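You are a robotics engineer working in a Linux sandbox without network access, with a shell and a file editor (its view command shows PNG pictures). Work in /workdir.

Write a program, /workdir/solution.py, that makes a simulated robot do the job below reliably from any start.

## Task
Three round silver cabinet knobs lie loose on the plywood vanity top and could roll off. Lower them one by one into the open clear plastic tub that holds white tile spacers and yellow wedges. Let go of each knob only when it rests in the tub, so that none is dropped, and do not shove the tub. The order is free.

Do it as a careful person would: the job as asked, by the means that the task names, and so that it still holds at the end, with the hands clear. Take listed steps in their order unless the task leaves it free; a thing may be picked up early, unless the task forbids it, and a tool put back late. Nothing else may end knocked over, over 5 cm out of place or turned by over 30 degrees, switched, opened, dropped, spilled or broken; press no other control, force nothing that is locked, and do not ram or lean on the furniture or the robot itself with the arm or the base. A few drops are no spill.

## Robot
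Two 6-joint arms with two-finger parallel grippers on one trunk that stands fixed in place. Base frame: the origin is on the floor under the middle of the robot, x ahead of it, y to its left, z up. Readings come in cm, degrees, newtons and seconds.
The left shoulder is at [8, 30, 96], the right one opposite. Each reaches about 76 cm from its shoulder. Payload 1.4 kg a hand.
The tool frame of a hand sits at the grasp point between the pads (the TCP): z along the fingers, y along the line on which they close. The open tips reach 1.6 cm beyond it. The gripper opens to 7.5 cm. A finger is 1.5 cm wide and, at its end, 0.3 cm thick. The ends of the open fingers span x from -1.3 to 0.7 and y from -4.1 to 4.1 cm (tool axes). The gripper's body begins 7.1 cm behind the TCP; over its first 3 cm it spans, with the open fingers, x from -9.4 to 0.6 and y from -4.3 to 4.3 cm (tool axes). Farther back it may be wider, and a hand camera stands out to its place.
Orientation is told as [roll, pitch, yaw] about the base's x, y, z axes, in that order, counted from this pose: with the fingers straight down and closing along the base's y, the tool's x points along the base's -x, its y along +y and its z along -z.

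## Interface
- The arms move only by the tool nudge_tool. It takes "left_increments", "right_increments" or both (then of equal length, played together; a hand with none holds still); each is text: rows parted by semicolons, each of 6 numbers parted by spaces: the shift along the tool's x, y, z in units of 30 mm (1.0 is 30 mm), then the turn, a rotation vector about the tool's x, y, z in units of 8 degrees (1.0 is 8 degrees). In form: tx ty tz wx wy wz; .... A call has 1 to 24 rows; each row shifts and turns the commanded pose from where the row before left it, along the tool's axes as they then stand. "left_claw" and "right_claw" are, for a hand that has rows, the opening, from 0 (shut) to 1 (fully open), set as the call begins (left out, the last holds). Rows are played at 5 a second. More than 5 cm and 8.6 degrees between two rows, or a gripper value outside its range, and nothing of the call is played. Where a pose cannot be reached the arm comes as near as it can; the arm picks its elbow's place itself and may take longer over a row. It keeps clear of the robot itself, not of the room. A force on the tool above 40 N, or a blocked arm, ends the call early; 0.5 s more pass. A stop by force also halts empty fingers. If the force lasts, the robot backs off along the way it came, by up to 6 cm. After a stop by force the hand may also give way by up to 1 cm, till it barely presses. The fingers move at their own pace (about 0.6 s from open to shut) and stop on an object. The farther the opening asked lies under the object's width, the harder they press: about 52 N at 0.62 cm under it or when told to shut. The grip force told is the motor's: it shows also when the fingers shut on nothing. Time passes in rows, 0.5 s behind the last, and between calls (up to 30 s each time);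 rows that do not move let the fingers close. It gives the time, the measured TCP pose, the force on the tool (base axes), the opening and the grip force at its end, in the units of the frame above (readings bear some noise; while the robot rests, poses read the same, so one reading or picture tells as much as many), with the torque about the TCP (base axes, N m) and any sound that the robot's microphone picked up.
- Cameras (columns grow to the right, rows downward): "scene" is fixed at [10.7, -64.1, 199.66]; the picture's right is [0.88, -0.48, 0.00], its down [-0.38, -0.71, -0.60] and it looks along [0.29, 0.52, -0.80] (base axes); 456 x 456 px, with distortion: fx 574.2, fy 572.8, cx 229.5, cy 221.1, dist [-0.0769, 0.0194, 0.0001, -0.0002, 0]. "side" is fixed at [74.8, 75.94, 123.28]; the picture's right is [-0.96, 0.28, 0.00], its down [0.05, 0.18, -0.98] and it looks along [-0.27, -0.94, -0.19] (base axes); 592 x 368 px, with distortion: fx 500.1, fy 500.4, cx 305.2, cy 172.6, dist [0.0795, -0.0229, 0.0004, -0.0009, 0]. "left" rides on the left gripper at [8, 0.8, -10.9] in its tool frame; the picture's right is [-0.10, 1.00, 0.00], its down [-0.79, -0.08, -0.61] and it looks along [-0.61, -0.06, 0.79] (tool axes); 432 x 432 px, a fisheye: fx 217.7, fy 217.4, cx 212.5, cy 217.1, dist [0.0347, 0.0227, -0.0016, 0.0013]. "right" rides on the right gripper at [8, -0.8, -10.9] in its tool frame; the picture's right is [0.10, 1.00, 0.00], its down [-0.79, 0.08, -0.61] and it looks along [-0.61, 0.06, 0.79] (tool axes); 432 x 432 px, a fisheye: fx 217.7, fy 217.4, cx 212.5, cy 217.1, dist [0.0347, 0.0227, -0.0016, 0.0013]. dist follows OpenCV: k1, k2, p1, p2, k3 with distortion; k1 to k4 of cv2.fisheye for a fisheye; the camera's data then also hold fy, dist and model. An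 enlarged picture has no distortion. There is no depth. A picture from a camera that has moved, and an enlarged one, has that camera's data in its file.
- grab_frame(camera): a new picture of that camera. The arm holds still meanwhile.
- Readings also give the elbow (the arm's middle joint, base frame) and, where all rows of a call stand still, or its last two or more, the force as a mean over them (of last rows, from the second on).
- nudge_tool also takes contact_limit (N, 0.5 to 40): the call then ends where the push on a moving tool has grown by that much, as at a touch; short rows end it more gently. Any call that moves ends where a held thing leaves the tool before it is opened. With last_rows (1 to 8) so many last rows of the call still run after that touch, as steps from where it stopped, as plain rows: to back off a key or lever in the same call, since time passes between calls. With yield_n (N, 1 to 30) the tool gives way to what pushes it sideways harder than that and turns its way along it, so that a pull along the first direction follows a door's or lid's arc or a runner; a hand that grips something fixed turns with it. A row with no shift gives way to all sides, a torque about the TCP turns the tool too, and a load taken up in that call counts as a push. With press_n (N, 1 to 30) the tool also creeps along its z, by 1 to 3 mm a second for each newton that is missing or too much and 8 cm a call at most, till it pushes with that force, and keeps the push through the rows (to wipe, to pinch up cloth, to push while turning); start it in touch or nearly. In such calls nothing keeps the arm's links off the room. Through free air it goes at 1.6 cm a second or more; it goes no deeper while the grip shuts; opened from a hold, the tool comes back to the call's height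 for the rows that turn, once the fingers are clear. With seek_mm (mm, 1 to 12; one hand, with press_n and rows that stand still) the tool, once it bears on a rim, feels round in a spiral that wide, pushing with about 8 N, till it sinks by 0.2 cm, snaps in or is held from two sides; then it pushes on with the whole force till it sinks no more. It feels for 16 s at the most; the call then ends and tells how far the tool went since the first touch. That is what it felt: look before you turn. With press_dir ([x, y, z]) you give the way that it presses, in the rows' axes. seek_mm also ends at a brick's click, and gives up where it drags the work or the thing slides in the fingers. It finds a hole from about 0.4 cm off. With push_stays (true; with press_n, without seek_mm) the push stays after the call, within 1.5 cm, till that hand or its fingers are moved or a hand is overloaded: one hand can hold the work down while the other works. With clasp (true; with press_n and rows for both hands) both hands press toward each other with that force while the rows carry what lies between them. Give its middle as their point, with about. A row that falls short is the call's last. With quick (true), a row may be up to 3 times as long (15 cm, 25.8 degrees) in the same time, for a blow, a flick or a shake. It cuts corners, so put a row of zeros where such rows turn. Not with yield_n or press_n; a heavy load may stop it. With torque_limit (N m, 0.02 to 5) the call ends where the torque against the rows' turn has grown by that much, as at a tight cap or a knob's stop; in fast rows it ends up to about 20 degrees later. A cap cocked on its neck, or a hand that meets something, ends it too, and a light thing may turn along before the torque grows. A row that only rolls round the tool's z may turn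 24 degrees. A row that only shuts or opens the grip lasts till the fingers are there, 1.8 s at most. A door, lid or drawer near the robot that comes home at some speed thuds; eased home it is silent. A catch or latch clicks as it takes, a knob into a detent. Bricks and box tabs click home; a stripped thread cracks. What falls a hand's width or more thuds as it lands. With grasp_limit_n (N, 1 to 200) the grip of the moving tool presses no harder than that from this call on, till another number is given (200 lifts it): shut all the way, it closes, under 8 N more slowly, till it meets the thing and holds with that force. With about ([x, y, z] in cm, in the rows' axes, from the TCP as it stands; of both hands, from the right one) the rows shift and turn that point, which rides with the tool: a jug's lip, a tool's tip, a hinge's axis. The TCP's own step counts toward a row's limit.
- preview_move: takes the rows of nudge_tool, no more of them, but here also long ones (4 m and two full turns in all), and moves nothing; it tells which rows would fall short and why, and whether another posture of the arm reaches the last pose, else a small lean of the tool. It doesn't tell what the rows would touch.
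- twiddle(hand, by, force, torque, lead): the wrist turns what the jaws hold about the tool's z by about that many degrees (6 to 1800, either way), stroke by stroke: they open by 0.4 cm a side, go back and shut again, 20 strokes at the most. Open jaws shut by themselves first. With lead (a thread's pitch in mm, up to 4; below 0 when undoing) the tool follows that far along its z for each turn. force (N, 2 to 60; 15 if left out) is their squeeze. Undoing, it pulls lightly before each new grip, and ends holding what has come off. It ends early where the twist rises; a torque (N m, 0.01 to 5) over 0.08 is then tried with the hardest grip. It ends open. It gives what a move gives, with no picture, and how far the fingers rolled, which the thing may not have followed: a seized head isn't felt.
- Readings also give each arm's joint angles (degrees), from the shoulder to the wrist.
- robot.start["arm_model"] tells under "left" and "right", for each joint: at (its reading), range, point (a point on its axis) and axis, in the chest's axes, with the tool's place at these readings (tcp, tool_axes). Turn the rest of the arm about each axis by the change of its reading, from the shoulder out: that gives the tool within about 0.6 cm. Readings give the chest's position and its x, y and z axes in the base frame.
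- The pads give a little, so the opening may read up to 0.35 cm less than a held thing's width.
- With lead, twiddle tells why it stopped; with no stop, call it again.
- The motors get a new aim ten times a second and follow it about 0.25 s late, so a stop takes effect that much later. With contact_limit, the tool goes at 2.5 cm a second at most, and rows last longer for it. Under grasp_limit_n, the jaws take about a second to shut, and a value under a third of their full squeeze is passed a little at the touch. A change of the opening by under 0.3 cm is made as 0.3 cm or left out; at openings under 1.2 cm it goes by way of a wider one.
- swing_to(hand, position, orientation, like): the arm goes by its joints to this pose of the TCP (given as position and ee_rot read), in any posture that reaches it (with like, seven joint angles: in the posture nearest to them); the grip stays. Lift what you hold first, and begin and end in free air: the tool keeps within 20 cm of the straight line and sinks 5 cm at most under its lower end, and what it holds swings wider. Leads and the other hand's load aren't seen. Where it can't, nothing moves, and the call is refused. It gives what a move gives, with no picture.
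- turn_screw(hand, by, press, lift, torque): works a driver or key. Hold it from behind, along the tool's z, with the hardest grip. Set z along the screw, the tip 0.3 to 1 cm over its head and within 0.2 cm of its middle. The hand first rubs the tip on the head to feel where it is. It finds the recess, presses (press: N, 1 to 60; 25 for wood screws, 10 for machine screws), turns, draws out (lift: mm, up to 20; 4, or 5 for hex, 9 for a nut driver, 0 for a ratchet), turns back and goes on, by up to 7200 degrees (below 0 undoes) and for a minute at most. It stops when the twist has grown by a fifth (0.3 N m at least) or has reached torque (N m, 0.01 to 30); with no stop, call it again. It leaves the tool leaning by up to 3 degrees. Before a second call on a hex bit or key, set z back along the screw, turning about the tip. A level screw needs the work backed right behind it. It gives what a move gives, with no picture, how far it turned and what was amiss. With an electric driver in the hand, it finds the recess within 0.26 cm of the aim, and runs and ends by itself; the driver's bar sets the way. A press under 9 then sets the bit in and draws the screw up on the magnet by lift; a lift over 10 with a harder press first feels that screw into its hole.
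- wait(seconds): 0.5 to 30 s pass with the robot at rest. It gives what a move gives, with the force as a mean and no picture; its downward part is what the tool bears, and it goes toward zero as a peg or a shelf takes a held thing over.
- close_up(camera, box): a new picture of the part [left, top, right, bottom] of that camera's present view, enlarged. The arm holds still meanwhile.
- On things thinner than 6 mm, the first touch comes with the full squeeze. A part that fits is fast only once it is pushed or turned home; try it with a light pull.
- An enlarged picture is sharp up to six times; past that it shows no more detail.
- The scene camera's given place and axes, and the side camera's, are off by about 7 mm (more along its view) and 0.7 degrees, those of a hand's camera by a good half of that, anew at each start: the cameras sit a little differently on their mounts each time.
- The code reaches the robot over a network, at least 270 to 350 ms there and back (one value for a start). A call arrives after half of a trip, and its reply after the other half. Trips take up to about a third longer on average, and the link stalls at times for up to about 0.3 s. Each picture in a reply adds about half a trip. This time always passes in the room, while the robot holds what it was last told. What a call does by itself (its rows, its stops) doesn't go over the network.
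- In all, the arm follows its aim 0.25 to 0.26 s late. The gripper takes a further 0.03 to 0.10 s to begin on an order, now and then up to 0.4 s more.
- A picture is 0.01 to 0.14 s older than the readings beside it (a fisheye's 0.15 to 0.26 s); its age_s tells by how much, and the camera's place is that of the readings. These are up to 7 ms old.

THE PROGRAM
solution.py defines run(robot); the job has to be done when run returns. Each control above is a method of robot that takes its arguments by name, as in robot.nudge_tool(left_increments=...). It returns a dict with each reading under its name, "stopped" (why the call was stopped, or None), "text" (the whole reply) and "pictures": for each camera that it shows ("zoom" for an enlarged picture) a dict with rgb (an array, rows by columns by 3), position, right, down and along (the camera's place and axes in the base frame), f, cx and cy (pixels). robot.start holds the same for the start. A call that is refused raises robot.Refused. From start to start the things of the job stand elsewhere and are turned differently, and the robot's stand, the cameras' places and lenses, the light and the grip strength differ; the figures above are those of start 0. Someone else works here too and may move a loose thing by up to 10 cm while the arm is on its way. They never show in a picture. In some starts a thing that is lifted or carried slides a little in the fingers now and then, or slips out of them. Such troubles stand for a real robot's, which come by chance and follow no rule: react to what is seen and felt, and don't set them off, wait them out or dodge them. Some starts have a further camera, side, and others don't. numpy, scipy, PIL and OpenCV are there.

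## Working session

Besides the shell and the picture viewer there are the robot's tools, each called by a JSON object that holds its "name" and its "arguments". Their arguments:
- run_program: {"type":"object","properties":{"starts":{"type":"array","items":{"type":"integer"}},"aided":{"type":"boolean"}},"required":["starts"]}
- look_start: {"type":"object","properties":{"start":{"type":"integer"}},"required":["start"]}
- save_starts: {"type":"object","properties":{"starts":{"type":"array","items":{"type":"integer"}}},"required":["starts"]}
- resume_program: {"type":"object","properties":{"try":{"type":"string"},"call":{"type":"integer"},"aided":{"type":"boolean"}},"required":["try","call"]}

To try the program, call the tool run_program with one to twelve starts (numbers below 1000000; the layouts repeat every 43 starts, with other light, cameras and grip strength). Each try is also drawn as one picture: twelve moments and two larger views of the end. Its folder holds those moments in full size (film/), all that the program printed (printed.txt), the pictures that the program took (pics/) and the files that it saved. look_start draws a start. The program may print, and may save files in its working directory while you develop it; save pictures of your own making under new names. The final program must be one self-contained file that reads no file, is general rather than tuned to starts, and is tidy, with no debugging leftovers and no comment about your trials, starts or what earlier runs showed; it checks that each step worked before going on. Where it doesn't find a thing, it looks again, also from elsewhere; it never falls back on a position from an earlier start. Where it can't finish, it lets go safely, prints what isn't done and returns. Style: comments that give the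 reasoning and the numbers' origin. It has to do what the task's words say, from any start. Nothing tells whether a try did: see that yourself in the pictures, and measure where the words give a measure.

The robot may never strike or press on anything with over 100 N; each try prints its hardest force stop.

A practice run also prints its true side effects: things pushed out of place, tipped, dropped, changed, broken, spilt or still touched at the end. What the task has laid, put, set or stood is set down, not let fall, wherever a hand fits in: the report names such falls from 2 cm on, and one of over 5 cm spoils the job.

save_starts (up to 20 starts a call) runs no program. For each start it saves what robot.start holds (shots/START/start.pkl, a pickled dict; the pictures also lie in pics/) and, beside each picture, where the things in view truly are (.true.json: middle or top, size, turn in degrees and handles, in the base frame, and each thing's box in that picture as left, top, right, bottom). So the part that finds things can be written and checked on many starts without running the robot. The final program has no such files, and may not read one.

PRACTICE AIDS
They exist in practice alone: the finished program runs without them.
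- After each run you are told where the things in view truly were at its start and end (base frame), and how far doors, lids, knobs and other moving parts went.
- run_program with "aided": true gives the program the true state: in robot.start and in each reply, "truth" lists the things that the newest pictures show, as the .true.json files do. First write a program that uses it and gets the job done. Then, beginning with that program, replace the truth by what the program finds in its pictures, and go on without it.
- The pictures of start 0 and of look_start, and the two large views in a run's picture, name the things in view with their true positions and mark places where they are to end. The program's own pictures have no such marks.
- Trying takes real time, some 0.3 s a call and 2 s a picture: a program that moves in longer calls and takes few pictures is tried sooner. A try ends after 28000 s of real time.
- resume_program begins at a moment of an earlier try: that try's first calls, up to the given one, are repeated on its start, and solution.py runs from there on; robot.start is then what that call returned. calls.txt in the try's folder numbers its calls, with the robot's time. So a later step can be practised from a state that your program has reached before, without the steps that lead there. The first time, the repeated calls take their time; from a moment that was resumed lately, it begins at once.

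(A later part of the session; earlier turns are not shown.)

```bash
cd /workdir; ls -la . src dev runs shots | head -120; cat src/a_head.py
```

```text
.:
total 52
drwxr-xr-x  9 agent agent  4096 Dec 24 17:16 .
drwxr-xr-x 22 root  root   4096 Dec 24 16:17 ..
drwxr-xr-x  2 agent agent  4096 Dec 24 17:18 dev
drwxr-xr-x  2 agent agent  4096 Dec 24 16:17 pics
drwxr-xr-x  7 agent agent  4096 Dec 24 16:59 runs
drwxr-xr-x 22 agent agent  4096 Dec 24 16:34 shots
-rw-r--r--  1 agent agent 14259 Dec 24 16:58 solution.py
drwxr-xr-x  2 agent agent  4096 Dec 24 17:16 src
drwxr-xr-x  3 agent agent  4096 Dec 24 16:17 start0
drwxr-xr-x  2 agent agent  4096 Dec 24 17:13 v

dev:
total 128
drwxr-xr-x 2 agent agent 4096 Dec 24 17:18 .
drwxr-xr-x 9 agent agent 4096 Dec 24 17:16 ..
-rw-r--r-- 1 agent agent 2479 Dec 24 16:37 base0.py
-rw-r--r-- 1 agent agent  721 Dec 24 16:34 common.py
-rw-r--r-- 1 agent agent 2324 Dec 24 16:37 e1.py
-rw-r--r-- 1 agent agent 2910 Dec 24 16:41 e2.py
-rw-r--r-- 1 agent agent 3195 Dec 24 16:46 e3.py
-rw-r--r-- 1 agent agent 2891 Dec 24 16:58 e4.py
-rw-r--r-- 1 agent agent  652 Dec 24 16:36 geo.py
-rw-r--r-- 1 agent agent 2225 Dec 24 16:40 kin.py
-rw-r--r-- 1 agent agent 1357 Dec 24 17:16 lib.py
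-rw-r--r-- 1 agent agent 9396 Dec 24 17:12 lib0.py
-rw-r--r-- 1 agent agent 1292 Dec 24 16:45 m1.py
-rw-r--r-- 1 agent agent  906 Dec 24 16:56 m2.py
-rw-r--r-- 1 agent agent 1175 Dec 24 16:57 m3.py
-rw-r--r-- 1 agent agent  809 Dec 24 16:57 m4.py
-rw-r--r-- 1 agent agent 6199 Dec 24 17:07 p0.py
-rw-r--r-- 1 agent agent  394 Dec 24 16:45 show.py
-rw-r--r-- 1 agent agent  307 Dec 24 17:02 t0.py
-rw-r--r-- 1 agent agent  799 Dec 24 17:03 t1.py
-rw-r--r-- 1 agent agent  728 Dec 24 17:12 t2.py
-rw-r--r-- 1 agent agent 1352 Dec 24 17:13 t3.py
-rw-r--r-- 1 agent agent 1068 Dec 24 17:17 t4.py
-rw-r--r-- 1 agent agent  488 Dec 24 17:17 t5.py
-rw-r--r-- 1 agent agent 1386 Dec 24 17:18 t6.py
-rw-r--r-- 1 agent agent 1156 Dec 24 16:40 t_kin.py
-rw-r--r-- 1 agent agent 6917 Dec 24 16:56 vis0.py
-rw-r--r-- 1 agent agent 1972 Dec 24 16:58 vis1.py

runs:
total 28
drwxr-xr-x 7 agent agent 4096 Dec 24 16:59 .
drwxr-xr-x 9 agent agent 4096 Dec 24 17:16 ..
drwxr-xr-x 4 agent agent 4096 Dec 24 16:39 002_start0
drwxr-xr-x 4 agent agent 4096 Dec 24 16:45 003_start0
drwxr-xr-x 4 agent agent 4096 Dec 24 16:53 004_start0
drwxr-xr-x 4 agent agent 4096 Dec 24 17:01 005_start1
drwxr-xr-x 4 agent agent 4096 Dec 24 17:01 005_start18

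shots:
total 88
drwxr-xr-x 22 agent agent 4096 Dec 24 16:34 .
drwxr-xr-x  9 agent agent 4096 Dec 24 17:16 ..
drwxr-xr-x  3 agent agent 4096 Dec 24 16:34 0
drwxr-xr-x  3 agent agent 4096 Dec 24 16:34 1
drwxr-xr-x  3 agent agent 4096 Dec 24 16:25 10
drwxr-xr-x  3 agent agent 4096 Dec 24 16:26 11
drwxr-xr-x  3 agent agent 4096 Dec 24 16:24 12
drwxr-xr-x  3 agent agent 4096 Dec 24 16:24 13
drwxr-xr-x  3 agent agent 4096 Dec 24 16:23 14
drwxr-xr-x  3 agent agent 4096 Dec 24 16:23 15
drwxr-xr-x  3 agent agent 4096 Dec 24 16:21 16
drwxr-xr-x  3 agent agent 4096 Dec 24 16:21 17
drwxr-xr-x  3 agent agent 4096 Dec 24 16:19 18
drwxr-xr-x  3 agent agent 4096 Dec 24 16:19 19
drwxr-xr-x  3 agent agent 4096 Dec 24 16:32 2
drwxr-xr-x  3 agent agent 4096 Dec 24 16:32 3
drwxr-xr-x  3 agent agent 4096 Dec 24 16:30 4
drwxr-xr-x  3 agent agent 4096 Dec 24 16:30 5
drwxr-xr-x  3 agent agent 4096 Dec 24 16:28 6
drwxr-xr-x  3 agent agent 4096 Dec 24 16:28 7
drwxr-xr-x  3 agent agent 4096 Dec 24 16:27 8
drwxr-xr-x  3 agent agent 4096 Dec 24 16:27 9

src:
total 36
drwxr-xr-x 2 agent agent  4096 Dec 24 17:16 .
drwxr-xr-x 9 agent agent  4096 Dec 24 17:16 ..
-rw-r--r-- 1 agent agent  4910 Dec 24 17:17 a_head.py
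-rw-r--r-- 1 agent agent 17712 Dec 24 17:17 b_vision.py
"""Lower three loose cabinet knobs, one by one, into the tub of tile spacers and wedges.

The scene camera says roughly where the knobs, the tub and the tall screw box are. A planner picks
the arm, the grip and the spot in the tub that leave the most room. The hand's own camera then
guides the fingers, because it sits on the hand and so shares the arm's errors. A knob is let go
only after the arm has stalled on it inside the tub.

Units: cm and degrees, in the robot's base frame.
"""

import math

import cv2
import numpy as np
from scipy.ndimage import maximum_filter
from scipy.sparse.csgraph import dijkstra
from scipy.spatial.transform import Rotation

UP = np.array([0.0, 0.0, 1.0])
DOWN = np.diag([-1.0, 1.0, -1.0])  # the tool's axes at ee_rot = 0

KNOB_COUNT = 3
TOP = 89.6  # height of the vanity; the hand camera corrects the arm's idea of it at every knob
WORK_AREA = ((30.0, 82.0), (-45.0, 55.0))  # x and y of the part of the top that the arms can reach

# The things' measured shapes. A knob is a turned part: (radius, height) from its face to its stem.
KNOB_PROFILE = np.array([(1.35, 0), (1.58, 0.4), (1.38, 0.8), (0.595, 1.2), (0.595, 2.2), (0.79, 2.5)])
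KNOB_MIDDLE = np.array([0.0, 0.0, 0.9])
KNOB_LYING = 110.6  # its axis' angle from upright when it lies on its head's rim and its stem's end
TUB_HALF = np.array([6.75, 7.5])  # over the lip; x runs along the wedges
TUB_HEIGHT = 7.8
TUB_LIP = 0.55  # width of the lip, wall included
TUB_DRAFT = 0.05  # the walls lean out by so much per cm
TUB_CORNER = 2.0  # radius
SPACER_TOP = 1.9  # the wedges lie on the spacers, this high over the vanity
WEDGE_HALF = np.array([4.5, 0.95])
WEDGE_ENDS = (0.25, 1.4)  # thickness at the thin and at the thick end
WEDGES = ((-0.45, -4.82, 0), (0.37, -2.4, 178), (0.0, 0.0, -2), (-0.37, 2.4, 180), (-0.25, 4.8, 1))  # x, y, turn
BOX_HALF = np.array([5.2, 4.3])  # the screw box's green lid
BOX_HEIGHT = 16.8


# ---------------------------------------------------------------------------------------- geometry


def unit(v):
    return v / np.linalg.norm(v, axis=-1, keepdims=True)


def dot(a, b):
    return np.sum(a * b, axis=-1)


def turned(order, *angles):
    """Rotation matrices for turns about the named moving axes; the angles may be arrays."""
    angles = np.stack(np.broadcast_arrays(*angles), axis=-1)
    rotations = Rotation.from_euler(order, angles.reshape(-1, len(order)), degrees=True)
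    return rotations.as_matrix().reshape(angles.shape[:-1] + (3, 3))


def spun(rotation_vector):
    return Rotation.from_rotvec(rotation_vector).as_matrix()


def bearing(v):
    return math.degrees(math.atan2(v[1], v[0]))


def combinations(*values):
    """Every combination of the values, as one flat array for each argument."""
    return [a.ravel() for a in np.meshgrid(*values, indexing="ij")]


def rounded_rectangle(xy, half, radius):
    """Signed distance from a rectangle with round corners; negative inside."""
    d = np.abs(xy) - (half - radius)
    x, y = d[..., 0], d[..., 1]
    return np.hypot(np.maximum(x, 0), np.maximum(y, 0)) + np.minimum(np.maximum(x, y), 0) - radius


class Pose:
    """A place and the axes there, as columns; or a whole array of them."""

    def __init__(self, at, axes):
        self.at, self.axes = np.asarray(at, float), np.asarray(axes, float)

    @staticmethod
    def standing(x, y, turn=0.0):
        return Pose([x, y, TOP], turned("Z", turn))

    @staticmethod
    def stack(poses):
        return Pose([p.at for p in poses], [p.axes for p in poses])

    def __len__(self):
        return len(self.at)

    def __getitem__(self, index):
        return Pose(self.at[index], self.axes[index])

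    def __matmul__(self, other):
        return Pose(self.at + (self.axes @ other.at[..., None])[..., 0], self.axes @ other.axes)

    def inverse(self):
        return Pose(-self.at @ self.axes, self.axes.T)

    def moved(self, shift):
        return Pose(self.at + shift, self.axes)

    def turned_about(self, pivot, rotation):
        return Pose(pivot + rotation @ (self.at - pivot), rotation @ self.axes)

    def place(self, points):
        """Own coordinates to outer ones."""
        if np.ndim(points) == 1:
            return self.at + self.axes @ points
        return self.at[..., None, :] + points @ np.swapaxes(self.axes, -1, -2)

    def local(self, points):
        """Outer coordinates to own ones."""
        return (points - self.at) @ self.axes

    def line_to(self, other, step, turn_step):
        """Evenly spaced poses from this one to the other, both included."""
        turn = Rotation.from_matrix(other.axes @ self.axes.T).as_rotvec()
        count = max(np.linalg.norm(other.at - self.at) / step, math.degrees(np.linalg.norm(turn)) / turn_step)
        share = np.linspace(0, 1, max(1, math.ceil(count)) + 1)[:, None]
        return Pose(self.at + share * (other.at - self.at), spun(share * turn) @ self.axes)
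```

```bash
cd /workdir; cat src/b_vision.py
```

```text
# ---------------------------------------------------------------------------------------- pictures


class View:
    """A camera at a pose, with the picture that it took there."""

    def __init__(self, picture, pose=None):
        self.picture = picture
        self.rgb = np.asarray(picture["rgb"], np.float32)
        self.size = np.array(self.rgb.shape[1::-1])
        axes = np.transpose([picture[name] for name in ("right", "down", "along")])
        self.pose = pose or Pose(picture["position"], Rotation.from_matrix(axes).as_matrix())
        self.focal = np.array([picture["f"], picture.get("fy", picture["f"])])
        self.centre = np.array([picture["cx"], picture["cy"]])
        self.fisheye = picture.get("model") == "fisheye"
        # Only the radial terms count: the tangential ones move no pixel by a tenth of its width.
        dist = picture.get("dist")
        self.dist = [0] * 4 if dist is None else list(dist[:4]) if self.fisheye else [dist[0], dist[1], dist[4], 0]

    def stretch(self, radius):
        return np.polyval(self.dist[::-1] + [1], np.minimum(radius, 1.5) ** 2)

    def project(self, points):
        c = self.pose.local(points)
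        aside = np.hypot(c[..., 0], c[..., 1]) + 1e-9
        radius = np.arctan2(aside, c[..., 2]) if self.fisheye else aside / np.maximum(c[..., 2], 1e-3)
        return self.centre + self.focal * c[..., :2] * (radius * self.stretch(radius) / aside)[..., None]

    def rays(self, pixels):
        d = (pixels - self.centre) / self.focal
        seen = radius = np.linalg.norm(d, axis=-1) + 1e-9
        for _ in range(8):
            radius = seen / self.stretch(radius)
        angle = radius if self.fisheye else np.arctan(radius)
        ray = np.concatenate([d * (np.sin(angle) / seen)[..., None], np.cos(angle)[..., None]], axis=-1)
        return ray @ self.pose.axes.T

    def shows(self, pixels):
        inside = np.all((pixels > 2) & (pixels < self.size - 3), axis=-1)
        if self.fisheye:  # its corners are black
            inside &= np.linalg.norm(pixels - self.centre, axis=-1) < 1.12 * self.focal[0]
        return inside

    def scale(self, point):
        """Pixels per cm at that point."""
        across = 0.5 * unit(np.cross(point - self.pose.at, self.pose.axes[:, 1]))
        return float(np.linalg.norm(self.project(point + across) - self.project(point - across)))

    def tints(self):
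        """Redness, warmth and light. As logarithms of ratios the first two ignore shade and exposure."""
        r, g, b = np.moveaxis(np.log(cv2.GaussianBlur(self.rgb, (0, 0), 0.6) + 10), -1, 0)
        return r - g, g - b, g

    def yellow(self):
        # Before scaling: wood -0.15, white 0, the cloth 0.4, wedges 1.1 and about 0.5 where they shine.
        redness, warmth, _ = self.tints()
        return np.clip((warmth - 1.5 * redness - 0.1) / 0.9, 0, 1) * np.clip((redness + 0.1) / 0.1, 0, 1)

    def green(self):
        # The lid has a redness of -0.1 to -0.35 and a warmth of 0.4; blue things have less warmth.
        redness, warmth, _ = self.tints()
        return np.clip(np.minimum(0.02 - redness, warmth - 0.05) / 0.15, 0, 1)

    def from_above(self, image, level):
        """The image laid out on a level over the work area, and which of its cells are in view."""
        pixels = self.project(np.dstack([GRID, np.full(GRID.shape[:2], level)]))
        seen = self.shows(pixels)
        return sample(image, np.where(seen[..., None], pixels, -5)), seen


CELL = 0.25
GRID = np.stack(np.meshgrid(*[np.arange(low, high, CELL) for low, high in WORK_AREA], indexing="ij"), axis=-1)


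def sample(image, pixels):
    maps = pixels.astype(np.float32).reshape(-1, pixels.shape[-2], 2)
    return cv2.remap(image, maps, None, cv2.INTER_LINEAR).reshape(pixels.shape[:-1] + image.shape[2:])


def contrast(plan, stencil, turn=0.0):
    """For each cell: the plan's mean over a stencil's inside, less its mean over the surround."""
    span = np.arange(-9, 9.01, CELL)
    xy = np.stack(np.meshgrid(span, span, indexing="ij"), axis=-1) @ turned("Z", turn)[:2, :2]
    inside, around = stencil(xy)
    kernel = inside / inside.sum() - around / around.sum()
    return cv2.filter2D(plan, -1, kernel, borderType=cv2.BORDER_CONSTANT)


def best_match(plan, stencil):
    """Where, and turned how, a stencil that is alike after half a turn fits best; and how well."""
    turns = np.arange(0, 180, 5)
    scores = np.array([contrast(plan, stencil, turn) for turn in turns])
    k, i, j = np.unravel_index(scores.argmax(), scores.shape)
    return Pose.standing(*GRID[i, j], turns[k]), scores.max()


class Edges:
    """How sharply an image changes across a given direction, softly limited to 0..1.

    With one channel the image has to fall in that direction; with more, any change counts."""

    def __init__(self, image, blur, weak):
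        image = cv2.GaussianBlur(np.atleast_3d(image), (0, 0), blur)
        self.slopes = [np.atleast_3d(cv2.Sobel(image, -1, *order, scale=blur / 8)) for order in ((1, 0), (0, 1))]
        self.weak = weak

    def across(self, pixels, normals):
        """The change across the direction, and the change along the edge."""
        gx, gy = (sample(slope, pixels) for slope in self.slopes)
        nx, ny = normals[..., :1].astype(np.float32), normals[..., 1:].astype(np.float32)
        across, along = gx * nx + gy * ny, gx * ny - gy * nx
        if across.shape[-1] == 1:
            return np.maximum(-across[..., 0], 0), np.abs(along[..., 0])
        return np.linalg.norm(across, axis=-1), np.linalg.norm(along, axis=-1)


class Shape:
    """A rigid thing that is found by laying its outline on a picture's edges."""

    middle = np.zeros(3)
    weak = 1.0  # an edge of this slope counts half

    def __init__(self, view):
        self.view = view
        self.image = self.feature()

    def feature(self):
        """The image in which the thing has edges."""
        raise NotImplementedError

    def outline(self, eye):
        """Edge points seen from that eye and their tangents, in own coordinates."""
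        raise NotImplementedError

    def drawn(self, pose):
        """The outline's points in the room and in the picture, and its normals in the picture."""
        points, tangents = self.outline(pose.local(self.view.pose.at))
        pixels = self.view.project(pose.place(points))
        along = unit(self.view.project(pose.place(points + 0.02 * tangents)) - pixels)
        return pose.place(points), pixels, np.c_[-along[:, 1], along[:, 0]]

    def search(self, poses, reach, ranges=(1.0,)):
        """The best of the poses after sliding each across the view by up to reach, at several ranges."""
        eye = self.view.pose.at
        scale = self.view.scale(poses[0].place(self.middle))
        edges = Edges(self.image, max(1.0, 0.06 * scale), self.weak)
        steps = np.arange(-reach * scale, reach * scale, max(1.0, 0.07 * scale))
        shifts = np.stack(combinations(steps, steps), axis=-1)
        best_score, best = -1.0, None
        for pose in poses:
            for share in ranges:
                middle = eye + share * (pose.place(self.middle) - eye)
                trial = pose.moved(middle - pose.place(self.middle))
                _, pixels, normals = self.drawn(trial)
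                across, along = edges.across(pixels + shifts[:, None], normals)
                scores = np.mean(np.maximum(across - along, 0) / (across + self.weak), axis=1)
                if scores.max() > best_score:
                    ray = self.view.rays(self.view.project(middle) + shifts[scores.argmax()])
                    best_score, best = scores.max(), trial.moved(eye + ray * np.linalg.norm(middle - eye) - middle)
        return best, best_score

    def fit(self, pose, reaches, shift, tilt, turn):
        """Refine the pose on edges that lie within ever shorter reach of the outline.

        shift, tilt and turn say how far the given pose may be off. Also gives the share of the
        outline that ends on an edge."""
        scale = self.view.scale(pose.place(self.middle))
        # Neighbouring points share their errors, so each counts as if it were 0.15 cm off.
        prior = np.diag((0.15 * scale / np.r_[[shift] * 3, np.radians([tilt, tilt, turn])]) ** 2)
        total = np.zeros(6)
        for reach in reaches:
            span = max(1.5, reach * scale)
            edges = Edges(self.image, max(0.8, 0.025 * scale, 0.15 * span), self.weak)
            points, pixels, normals = self.drawn(pose)
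            steps = np.linspace(-span, span, 25)
            slope, _ = edges.across(pixels[:, None] + steps[:, None] * normals[:, None], normals[:, None])
            peak = np.argmax(slope * np.exp(-((steps / span) ** 2)), axis=1)
            crest = (np.abs(steps - steps[peak, None]) <= max(1.0, span / 11)) * slope**4 + 1e-15
            offsets = crest @ steps / crest.sum(axis=1)
            strength = slope[np.arange(len(peak)), peak]
            strength = strength / (strength + self.weak) * self.view.shows(pixels)

            middle = pose.place(self.middle)
            motions = list(np.eye(3)) + [np.cross(axis, points - middle) for axis in pose.axes.T]
            jacobian = np.transpose([dot(self.view.project(points + m / 1e3) - pixels, normals) * 1e3 for m in motions])
            step = np.zeros(6)
            for tolerance in (0.5, 0.5, 0.25, 0.25, 0.25):
                weights = strength / (1 + ((offsets - jacobian @ step) / max(0.5, tolerance * span)) ** 2)
                weighted = jacobian.T * weights
                step = np.linalg.solve(weighted @ jacobian + prior, weighted @ offsets - prior @ total)
            total += step
            pose = pose.turned_about(middle, spun(pose.axes @ step[3:])).moved(step[:3])
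        on_edge = np.abs(offsets - jacobian @ step) < max(0.8, 0.5 * span)
        return pose, float(np.mean(strength * on_edge))


class KnobShape(Shape):
    middle = KNOB_MIDDLE
    weak = 2.0

    def feature(self):
        # The metal mirrors its surroundings, so neither the colour nor the sign of an edge is known.
        return cv2.cvtColor(self.view.rgb / 255, cv2.COLOR_RGB2Lab) * np.float32([1, 1.5, 1.5])

    def outline(self, eye):
        sight = unit(eye - self.middle)
        profile = np.vstack([(0, 0), KNOB_PROFILE, (0, KNOB_PROFILE[-1, 1])])
        facets = np.diff(profile, axis=0)
        facing = math.atan2(sight[1], sight[0])
        points, tangents = [], []
        for k, (radius, height) in enumerate(KNOB_PROFILE):
            angle = facing + 0.05 + np.linspace(-np.pi, np.pi, int(20 * radius) + 8, endpoint=False)
            out = np.c_[np.cos(angle), np.sin(angle), 0 * angle]
            below, above = (dz * out @ sight - dr * sight[2] > 0 for dr, dz in facets[k : k + 2])
            # Rings 2 and 4 are soft bends, which show only as part of the silhouette.
            shown = below ^ above if k in (2, 4) else below | above
            points.append(radius * out[shown] + height * UP)
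            tangents.append(np.cross(UP, out[shown]))
        for start, (dr, dz) in zip(KNOB_PROFILE[1:-1], facets[2:-1]):
            cosine = dr * sight[2] / (dz * math.hypot(*sight[:2]) + 1e-9)
            if abs(cosine) < 0.95:
                count = int(math.hypot(dr, dz) / 0.18)
                radius, height = (start + np.outer((np.arange(count) + 0.5) / count, (dr, dz))).T
                for angle in facing + np.array([1, -1]) * math.acos(cosine):
                    out = np.array([math.cos(angle), math.sin(angle), 0])
                    points.append(np.outer(radius, out) + np.outer(height, UP))
                    tangents.append(np.tile(unit(dr * out + dz * UP), (count, 1)))
        points, tangents = np.vstack(points), np.vstack(tangents)
        ray = points[:, None] + np.arange(0.1, 3.5, 0.1)[:, None] * sight
        solid = np.interp(ray[..., 2], KNOB_PROFILE[:, 1], KNOB_PROFILE[:, 0], left=0, right=0)
        clear = np.all(np.hypot(ray[..., 0], ray[..., 1]) > solid - 0.02, axis=1)
        return points[clear], tangents[clear]


class FingerShape(Shape):
    """The last 2 cm of the wide open fingers, in the tool's frame."""

    middle = np.array([0.0, 0.0, 1.0])
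    weak = 0.15

    def feature(self):
        return -np.log(self.view.rgb.max(axis=2) + 12)

    def outline(self, eye):
        lines = [((-0.42, 0.0, 1.6), (-1.8, 0.0, 0.05), 10), ((0.86, 0.57, -0.4), (0.7, 0.3, 1.6), 10),
                 ((0.7, 0.23, 1.6), (0.7, 0.12, 1.6), 6)]
        points, tangents = [], []
        for side in (1, -1):
            for start, end, count in lines:
                start, end = ((np.array(p) + [0, WIDEST / 2, 0]) * [1, side, 1] for p in (start, end))
                points.append(start + np.outer((np.arange(count) + 0.5) / count, end - start))
                tangents.append(np.tile(-side * unit(end - start), (count, 1)))
        return np.vstack(points), np.vstack(tangents)


def wedge_poses():
    return [Pose([x, y, SPACER_TOP], turned("Z", turn)) for x, y, turn in WEDGES]


def wedge_thickness(x):
    return np.interp(x, [-WEDGE_HALF[0], WEDGE_HALF[0]], WEDGE_ENDS)


def fill_height(points):
    """The height of the tub's contents under the points, all in the tub's frame."""
    height = np.full(points.shape[:-1], SPACER_TOP)
    for wedge in wedge_poses():
        local = wedge.local(points)
        height += np.all(np.abs(local[..., :2]) < WEDGE_HALF, axis=-1) * wedge_thickness(local[..., 0])
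    return height


class TubShape(Shape):
    """The clear tub hardly shows, so it is found by the silhouette of the yellow wedges in it."""

    middle = np.array([0.0, 0.0, SPACER_TOP + 0.7])
    weak = 0.06

    def feature(self):
        return self.view.yellow()

    @staticmethod
    def stencil(xy):
        block = rounded_rectangle(xy, np.array([4.5, 5.75]), 0)
        stripes = np.abs((xy[..., 1] + 1.2) % 2.4 - 1.2) < WEDGE_HALF[1]
        return (block < 0) & stripes, ((block > 0.4) & (block < 2.2)) | ((block < 0) & ~stripes)

    @staticmethod
    def covered(eye, points):
        """Whether the rays from the eye through the points meet a wedge."""
        slope = (WEDGE_ENDS[1] - WEDGE_ENDS[0]) / (2 * WEDGE_HALF[0])
        faces = np.array([(1, 0, 0), (-1, 0, 0), (0, 1, 0), (0, -1, 0), (0, 0, -1), (-slope, 0, 1)])
        levels = np.r_[np.repeat(WEDGE_HALF, 2), 0, np.mean(WEDGE_ENDS)]
        hit = np.zeros(len(points), bool)
        for wedge in wedge_poses():
            closing = (points - eye) @ wedge.axes @ faces.T + 1e-12
            crossing = (levels - faces @ wedge.local(eye)) / closing
            hit |= np.where(closing < 0, crossing, 0).max(axis=1) < np.where(closing > 0, crossing, np.inf).min(axis=1)
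        return hit

    def outline(self, eye):
        top = np.array([(-1, -1), (1, -1), (1, 1), (-1, 1)]) * WEDGE_HALF
        corners = np.r_[np.c_[top, np.zeros(4)], np.c_[top, wedge_thickness(top[:, 0])]]
        pairs = [pair for k in range(4) for pair in ((k, (k + 1) % 4), (4 + k, 4 + (k + 1) % 4), (k, 4 + k))]
        points, tangents = [], []
        for wedge in wedge_poses():
            for start, end in wedge.place(corners)[np.array(pairs)]:
                # The short ends alone fix the place along the wedges, so they get more points per cm.
                count = min(14, int(np.linalg.norm(end - start) / 0.3))
                points.append(start + np.outer((np.arange(count) + 0.5) / max(count, 1), end - start))
                tangents.append(np.tile(unit(end - start), (count, 1)))
        points, tangents = np.vstack(points), np.vstack(tangents)
        aside = unit(np.cross(points - eye, tangents))
        left, right = (self.covered(eye, points + s * 0.03 * aside) for s in (1, -1))
        # Gaps under 0.2 cm wide blur away.
        outward = np.where(right, 1, -1)[:, None]
        keep = (left ^ right) & ~self.covered(eye, points + 0.2 * outward * aside)
        return points[keep], (outward * tangents)[keep]


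def rough_tub(view):
    plan, _ = view.from_above(view.yellow(), TOP + TubShape.middle[2])
    return best_match(plan, TubShape.stencil)


def find_box(view):
    """The screw box, by the green frame of its lid."""

    def stencil(xy):
        d = rounded_rectangle(xy, BOX_HALF, 0)
        return (d < 0) & (d > -0.9), ((d > 1) & (d < 2.5)) | ((d < -1.8) & (d > -3))

    plan, _ = view.from_above(view.green(), TOP + BOX_HEIGHT - 0.5)
    return best_match(plan, stencil)


def knob_candidates(view):
    """Places where a knob-sized blob differs from the wood around it, likeliest first."""

    def stencil(xy):
        r = np.linalg.norm(xy, axis=-1)
        return r < 1.4, (r > 2.3) & (r < 3.3)

    plan, seen = view.from_above(np.dstack(view.tints()), TOP + KNOB_MIDDLE[2])
    redness, warmth, light = np.moveaxis(plan, -1, 0)
    wood = np.float32((redness > 0.2) & (warmth > 0.15) & (warmth < 0.7) & (light > 4.3))
    nearby = cv2.GaussianBlur(wood, (0, 0), 3 / CELL)
    ground = cv2.GaussianBlur(plan * wood[..., None], (0, 0), 3 / CELL) / (nearby[..., None] + 1e-6)
    # The metal is about 0.2 less tinted than the wood, or darker.
    odd = np.clip(np.linalg.norm(np.maximum(ground - plan, 0) / np.float32([0.2, 0.2, 0.8]), axis=-1), 0, 1)
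    # Its highlights tell a knob from the corner of a big, evenly dark or white thing.
    window = (int(2 / CELL),) * 2
    sparkle = np.sqrt(np.maximum(cv2.blur(light**2, window) - cv2.blur(light, window) ** 2, 0))
    score = contrast(odd, stencil) * np.clip(sparkle / 0.35, 0.3, 1) * (nearby > 0.2) * seen
    peaks = (score == maximum_filter(score, int(3 / CELL))) & (score > 0.2)
    return [(Pose.standing(x, y), s) for s, (x, y) in sorted(zip(score[peaks], GRID[peaks].tolist()), reverse=True)]
```

```bash
cd /workdir; cat dev/p0.py; cat dev/lib.py dev/common.py dev/show.py
```

```text
from common import *
import math,time
from scipy.spatial.transform import Rotation as Rot
np.set_printoptions(precision=1,suppress=True,linewidth=200)
UP=np.array([0,0,1.]); DOWN=np.diag([-1.,1,-1]); TIP=np.array([0.7,0,1.6]); TOP=89.6
def dot(a,b): return (a*b).sum(-1)
def tool(head,tilt,roll=0):
    a=np.stack(np.broadcast_arrays(head,-np.asarray(tilt),roll),-1)
    return Rot.from_euler('ZYZ',a,degrees=True).as_matrix()@DOWN
class Kin:
    def __init__(self, model, chest):
        at, axis = np.array(model["at"]), np.array(model["axis"])
        point = np.array(model["point"]) + chest
        axes = np.array(model["tool_axes"]).T
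        self.limits = np.array(model["range"])[[0, 1, 3, 4, 5, 6]]
        self.base = point[0]
        wrist = point[6] + axis[6] * ((point[5] - point[6]) @ axis[6])
        self.wrist_in_tool = axes.T @ (wrist - chest - model["tcp"])
        ahead = np.cross(axis[1], UP)
        self.shoulder = np.array([(point[1] - self.base) @ ahead, point[1][2]])
        self.lengths = np.linalg.norm(np.diff([point[1], point[3], point[4], wrist], axis=0), axis=1)
        self.signs = np.sign([axis[0][2], 1, 1, 1, axis[5] @ ahead * axes[:, 0] @ -ahead, axis[6] @ axes[:, 2]])
        self.zero = np.zeros(6)
        self.zero = at[[0, 1, 3, 4, 5, 6]] - self.solve((chest + model["tcp"])[None], axes[None])[0][0]
    def solve(self, p, R):
        wrist = p + R @ self.wrist_in_tool
        d = wrist - self.base
        turn = np.arctan2(d[:,1], d[:,0])
        ahead = np.c_[np.cos(turn), np.sin(turn), 0*turn]
        across = np.cross(UP, ahead)
        z = R[:,:, 2]
        pitch = np.arctan2(dot(z,ahead), z[:,2])%(2*np.pi)
        along=lambda a: ahead*np.sin(a)[:,None]+UP*np.cos(a)[:,None]
        link = along(pitch)
        upper, fore, hand = self.lengths
        u = dot(d,ahead) - self.shoulder[0] - hand * np.sin(pitch)
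        v = wrist[:,2] - self.shoulder[1] - hand * np.cos(pitch)
        span = np.hypot(u, v)
        bend = np.arccos(np.clip((span**2 - upper**2 - fore**2) / (2 * upper * fore), -1, 1))
        lift = np.arctan2(u, v) - np.arctan2(fore * np.sin(bend), upper + fore * np.cos(bend))
        swing_axis = np.cross(across, link)
        roll = np.arctan2(-dot(R[:,:, 1],swing_axis), dot(R[:,:, 0],swing_axis))
        q = np.degrees(np.c_[turn, lift, bend, pitch - lift - bend, np.arcsin(dot(z,across)), roll])
        knee=wrist-hand*link; fa=along(lift+bend)
        balls=np.stack([knee-fa*k for k in (0,4,8,12,16)]+[wrist-4*link,wrist-6*swing_axis,wrist-6*swing_axis-3*link],1)
        return q * self.signs + self.zero, upper + fore - span,balls
    def ok(self,p,R,slack=0.7):
        q,s,b=self.solve(p,R)
        return (s>slack)&np.all((q>self.limits[:,0]+4)&(q<self.limits[:,1]-4),1)
def hand(w):
    z=np.arange(1.6,-6.4,-0.6)
    back=np.interp(-z,[-1.6,1.3,4.5],[0.7,0.95,1.6]); th=np.interp(-z,[-1.6,0.4,5],[0.3,0.57,2.2]); front=np.interp(-z,[-1.6,2.5,5],[-0.42,-4.2,-9])
    P=[]
    for s in (1,-1):
        P+=[np.c_[back,s*(w/2+0*z),z,0*z],np.c_[back,s*(w/2+th),z,0*z],np.c_[front,s*(w/2+th),z,0*z],np.c_[(front+back)/2,s*(w/2+th),z,0*z][2::2]]
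    P.append([(x,y,-8.4,1.6) for x in (-8,-5.5,-3,-0.4) for y in (-2.9,0,2.9)])
    P.append([(-4.4,0,z,3) for z in (-11,-13.5,-16)])
    P.append([(x,0,-12.1,0.9) for x in (0,1.5,3,4.5,6)]+[(8.4,0.8,-11.3,1.7)])
    return np.vstack(P)
def rbox(xy,c,yaw,half,r):
    a=math.radians(yaw); d=np.abs((xy-c)@np.array([[math.cos(a),-math.sin(a)],[math.sin(a),math.cos(a)]]))-(half-r)
    return np.linalg.norm(np.maximum(d,0),axis=-1)+np.minimum(d.max(-1),0)-r
def clear(W,kin,p,R,w,knobs):
    H=hand(w); P=p[:,None]+np.einsum('nij,kj->nki',R,H[:,:3]); r=H[:,3]
    B=kin.solve(p,R)[2]; P=np.concatenate([P,B],1); r=np.r_[r,[4]*B.shape[1]]
    z=P[...,2]-TOP; xy=P[...,:2]
    j=np.hypot(np.maximum(rbox(xy,W['jar'],-88,np.array([5.2,4.3]),0.5),0),np.maximum(z-16.8,0))-r
    s=rbox(xy,W['tub'],W['yaw'],np.array([6.75,7.5]),2.0)
    t=np.hypot(np.maximum(np.abs(s+0.2+0.09*np.maximum(7.8-z,0))-0.2,0),np.maximum(z-7.8,0))-r
    tb=np.where(r>0,z-r,9)
    k=np.full(len(p),9.)
    for K in knobs:
        k=np.minimum(k,(np.linalg.norm(P-K-UP*0.8,axis=-1)-1.65-r).min(1))
    return np.c_[j.min(1),t.min(1),tb.min(1),k]
def world(s):
    d,th=load(s); al={}
    for l in th.values():
        for t in l: al[(t['name'],tuple(t['centre']))]=t
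    ks=[np.array(t['centre'])-UP*1.2 for t in al.values() if 'knob' in t['name']]
    tub=[t for t in al.values() if 'tub' in t['name']][0]
    sc=np.array([t['centre'] for t in al.values() if 'construction' in t['name']]).mean(0)
    return d,dict(jar=sc[:2]+[1.8,0],tub=np.array(tub['centre'][:2]),yaw=tub['yaw'],knobs=ks)
if __name__=='__main__':
  for s in starts():
    d,W=world(s); print('start',s,W['tub'],W['yaw'],'jar',W['jar'])
    for side in ('left','right'):
        kin=Kin(d['arm_model'][side],np.array(d['chest position']))
        for i,K in enumerate(W['knobs']):
            az=math.degrees(math.atan2(*(K-kin.base)[1::-1]))
            h,t=[a.ravel() for a in np.meshgrid(az+np.arange(-90,91,7.5),np.arange(5,61,2.5))]
            R=tool(h,t); p=K+UP*1.2-R@TIP; m=kin.ok(p,R)
            if not m.any(): print('   ',side,K[:2],'unreachable'); continue
            c=clear(W,kin,p[m],R[m],4.5,[k for j,k in enumerate(W['knobs']) if j!=i]); sc=np.minimum(c.min(1),2.5)-0.005*np.abs(h[m]-az)-0.005*np.abs(t[m]-25); b=sc.argmax()
            print('   ',side,K[:2],'dh %.0f tilt %.0f'%(h[m][b]-az,t[m][b]),c[b])
        az=math.degrees(math.atan2(*(W['tub']-kin.base[:2])[::-1]))
        for zt in (93.2,94.0):
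            h,t,x,y=[a.ravel() for a in np.meshgrid(az+np.arange(-60,61,10),np.arange(15,66,5),np.arange(-4,4.1,1),np.arange(-4,4.1,1))]
            R=tool(h,t); p=np.c_[W['tub'][0]+x,W['tub'][1]+y,0*x+zt]-R@TIP; m=kin.ok(p,R)
            if not m.any(): print('   ',side,'tub unreachable'); continue
            h,t,x,y=h[m],t[m],x[m],y[m]
            c=clear(W,kin,p[m],R[m],3.0,[]); sc=c.min(1); b=sc.argmax()
            n=[len({(a,b_) for a,b_ in zip(x[sc>mm],y[sc>mm])}) for mm in (0.5,1.0)]
            print('   ',side,'TUB zt',zt,'dh %.0f tilt %.0f'%(h[b]-az,t[b]),x[b],y[b],c[b],'spots',n)
import glob
WIDEST=7.5
for _f in ('a_head','b_vision'): exec(compile(open(f'/workdir/src/{_f}.py').read(),_f,'exec'))
from common import *
np.set_printoptions(precision=2,suppress=True,linewidth=200)
def overlay(shape,pose,half=None,size=500,extra=None):
    v=shape.view; P,uv,n=shape.drawn(pose); c=(uv.min(0)+uv.max(0))/2; h=(uv.max(0)-uv.min(0)).max()*0.7 if half is None else half*v.scale(pose.at); k=size/2/h
    M=np.array([[k,0,size/2-k*c[0]],[0,k,size/2-k*c[1]]]); im=cv2.warpAffine(v.rgb.astype(np.uint8),M,(size,size),flags=cv2.INTER_CUBIC)
    for u,m in zip((uv-c)*k+size/2,n):
        cv2.circle(im,tuple(int(round(x)) for x in u),2,(0,255,0),-1); cv2.line(im,tuple(int(round(x)) for x in u),tuple(int(round(x)) for x in u+5*m),(0,0,255),1)
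    if extra is not None:
        for u in (v.project(extra)-c)*k+size/2: cv2.circle(im,tuple(int(round(x)) for x in u),1,(255,0,255),-1)
    return im
def rim(pose,inset=0,z=7.8):
    h=TUB_HALF-inset; r=TUB_CORNER-inset; P=[]
    for k,(sx,sy) in enumerate(((1,1),(-1,1),(-1,-1),(1,-1))):
        for a in np.linspace(k*90,k*90+90,6): P.append([(h[0]-r)*sx+r*math.cos(math.radians(a)),(h[1]-r)*sy+r*math.sin(math.radians(a)),z])
    P=np.array(P); Q=np.roll(P,-1,0); out=[]
    for a,b in zip(P,Q): out+=list(np.linspace(a,b,max(2,int(np.linalg.norm(a-b)/0.5))))
    return pose.place(np.array(out))
import pickle, json, glob, os, numpy as np, cv2
def load(s):
    d=pickle.load(open(f'/workdir/shots/{s}/start.pkl','rb'))
    th={}
    for f in sorted(glob.glob(f'/workdir/shots/{s}/pics/*.true.json')):
        cam=f.split('_')[-1].split('.')[0]
        th[cam]=json.load(open(f))['things']
    return d,th
def starts():
    return sorted(int(x) for x in os.listdir('/workdir/shots'))
def save(name,im): cv2.imwrite('/workdir/v/'+name,cv2.cvtColor(im,cv2.COLOR_RGB2BGR))
def tile(ims,n):
    h=max(i.shape[0] for i in ims); w=max(i.shape[1] for i in ims)
    rows=(len(ims)+n-1)//n
    o=np.zeros((rows*h,n*w,3),np.uint8)
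    for k,i in enumerate(ims): o[k//n*h:k//n*h+i.shape[0],k%n*w:k%n*w+i.shape[1]]=i
    return o
import sys,glob
from common import *
d=sys.argv[1]; 
if not os.path.isdir(d): d=sorted(glob.glob('/workdir/runs/*'+d+'*'))[-1]
n=int(sys.argv[2]); names=sys.argv[3:]
ims=[]
for k in names:
    for f in sorted(glob.glob(f'{d}/pics/{k}*.png')):
        im=cv2.imread(f)[:,:,::-1].copy(); cv2.putText(im,os.path.basename(f)[:-4],(5,20),0,0.6,(0,255,0),2); ims.append(im)
save('a.png',tile(ims,n))
```

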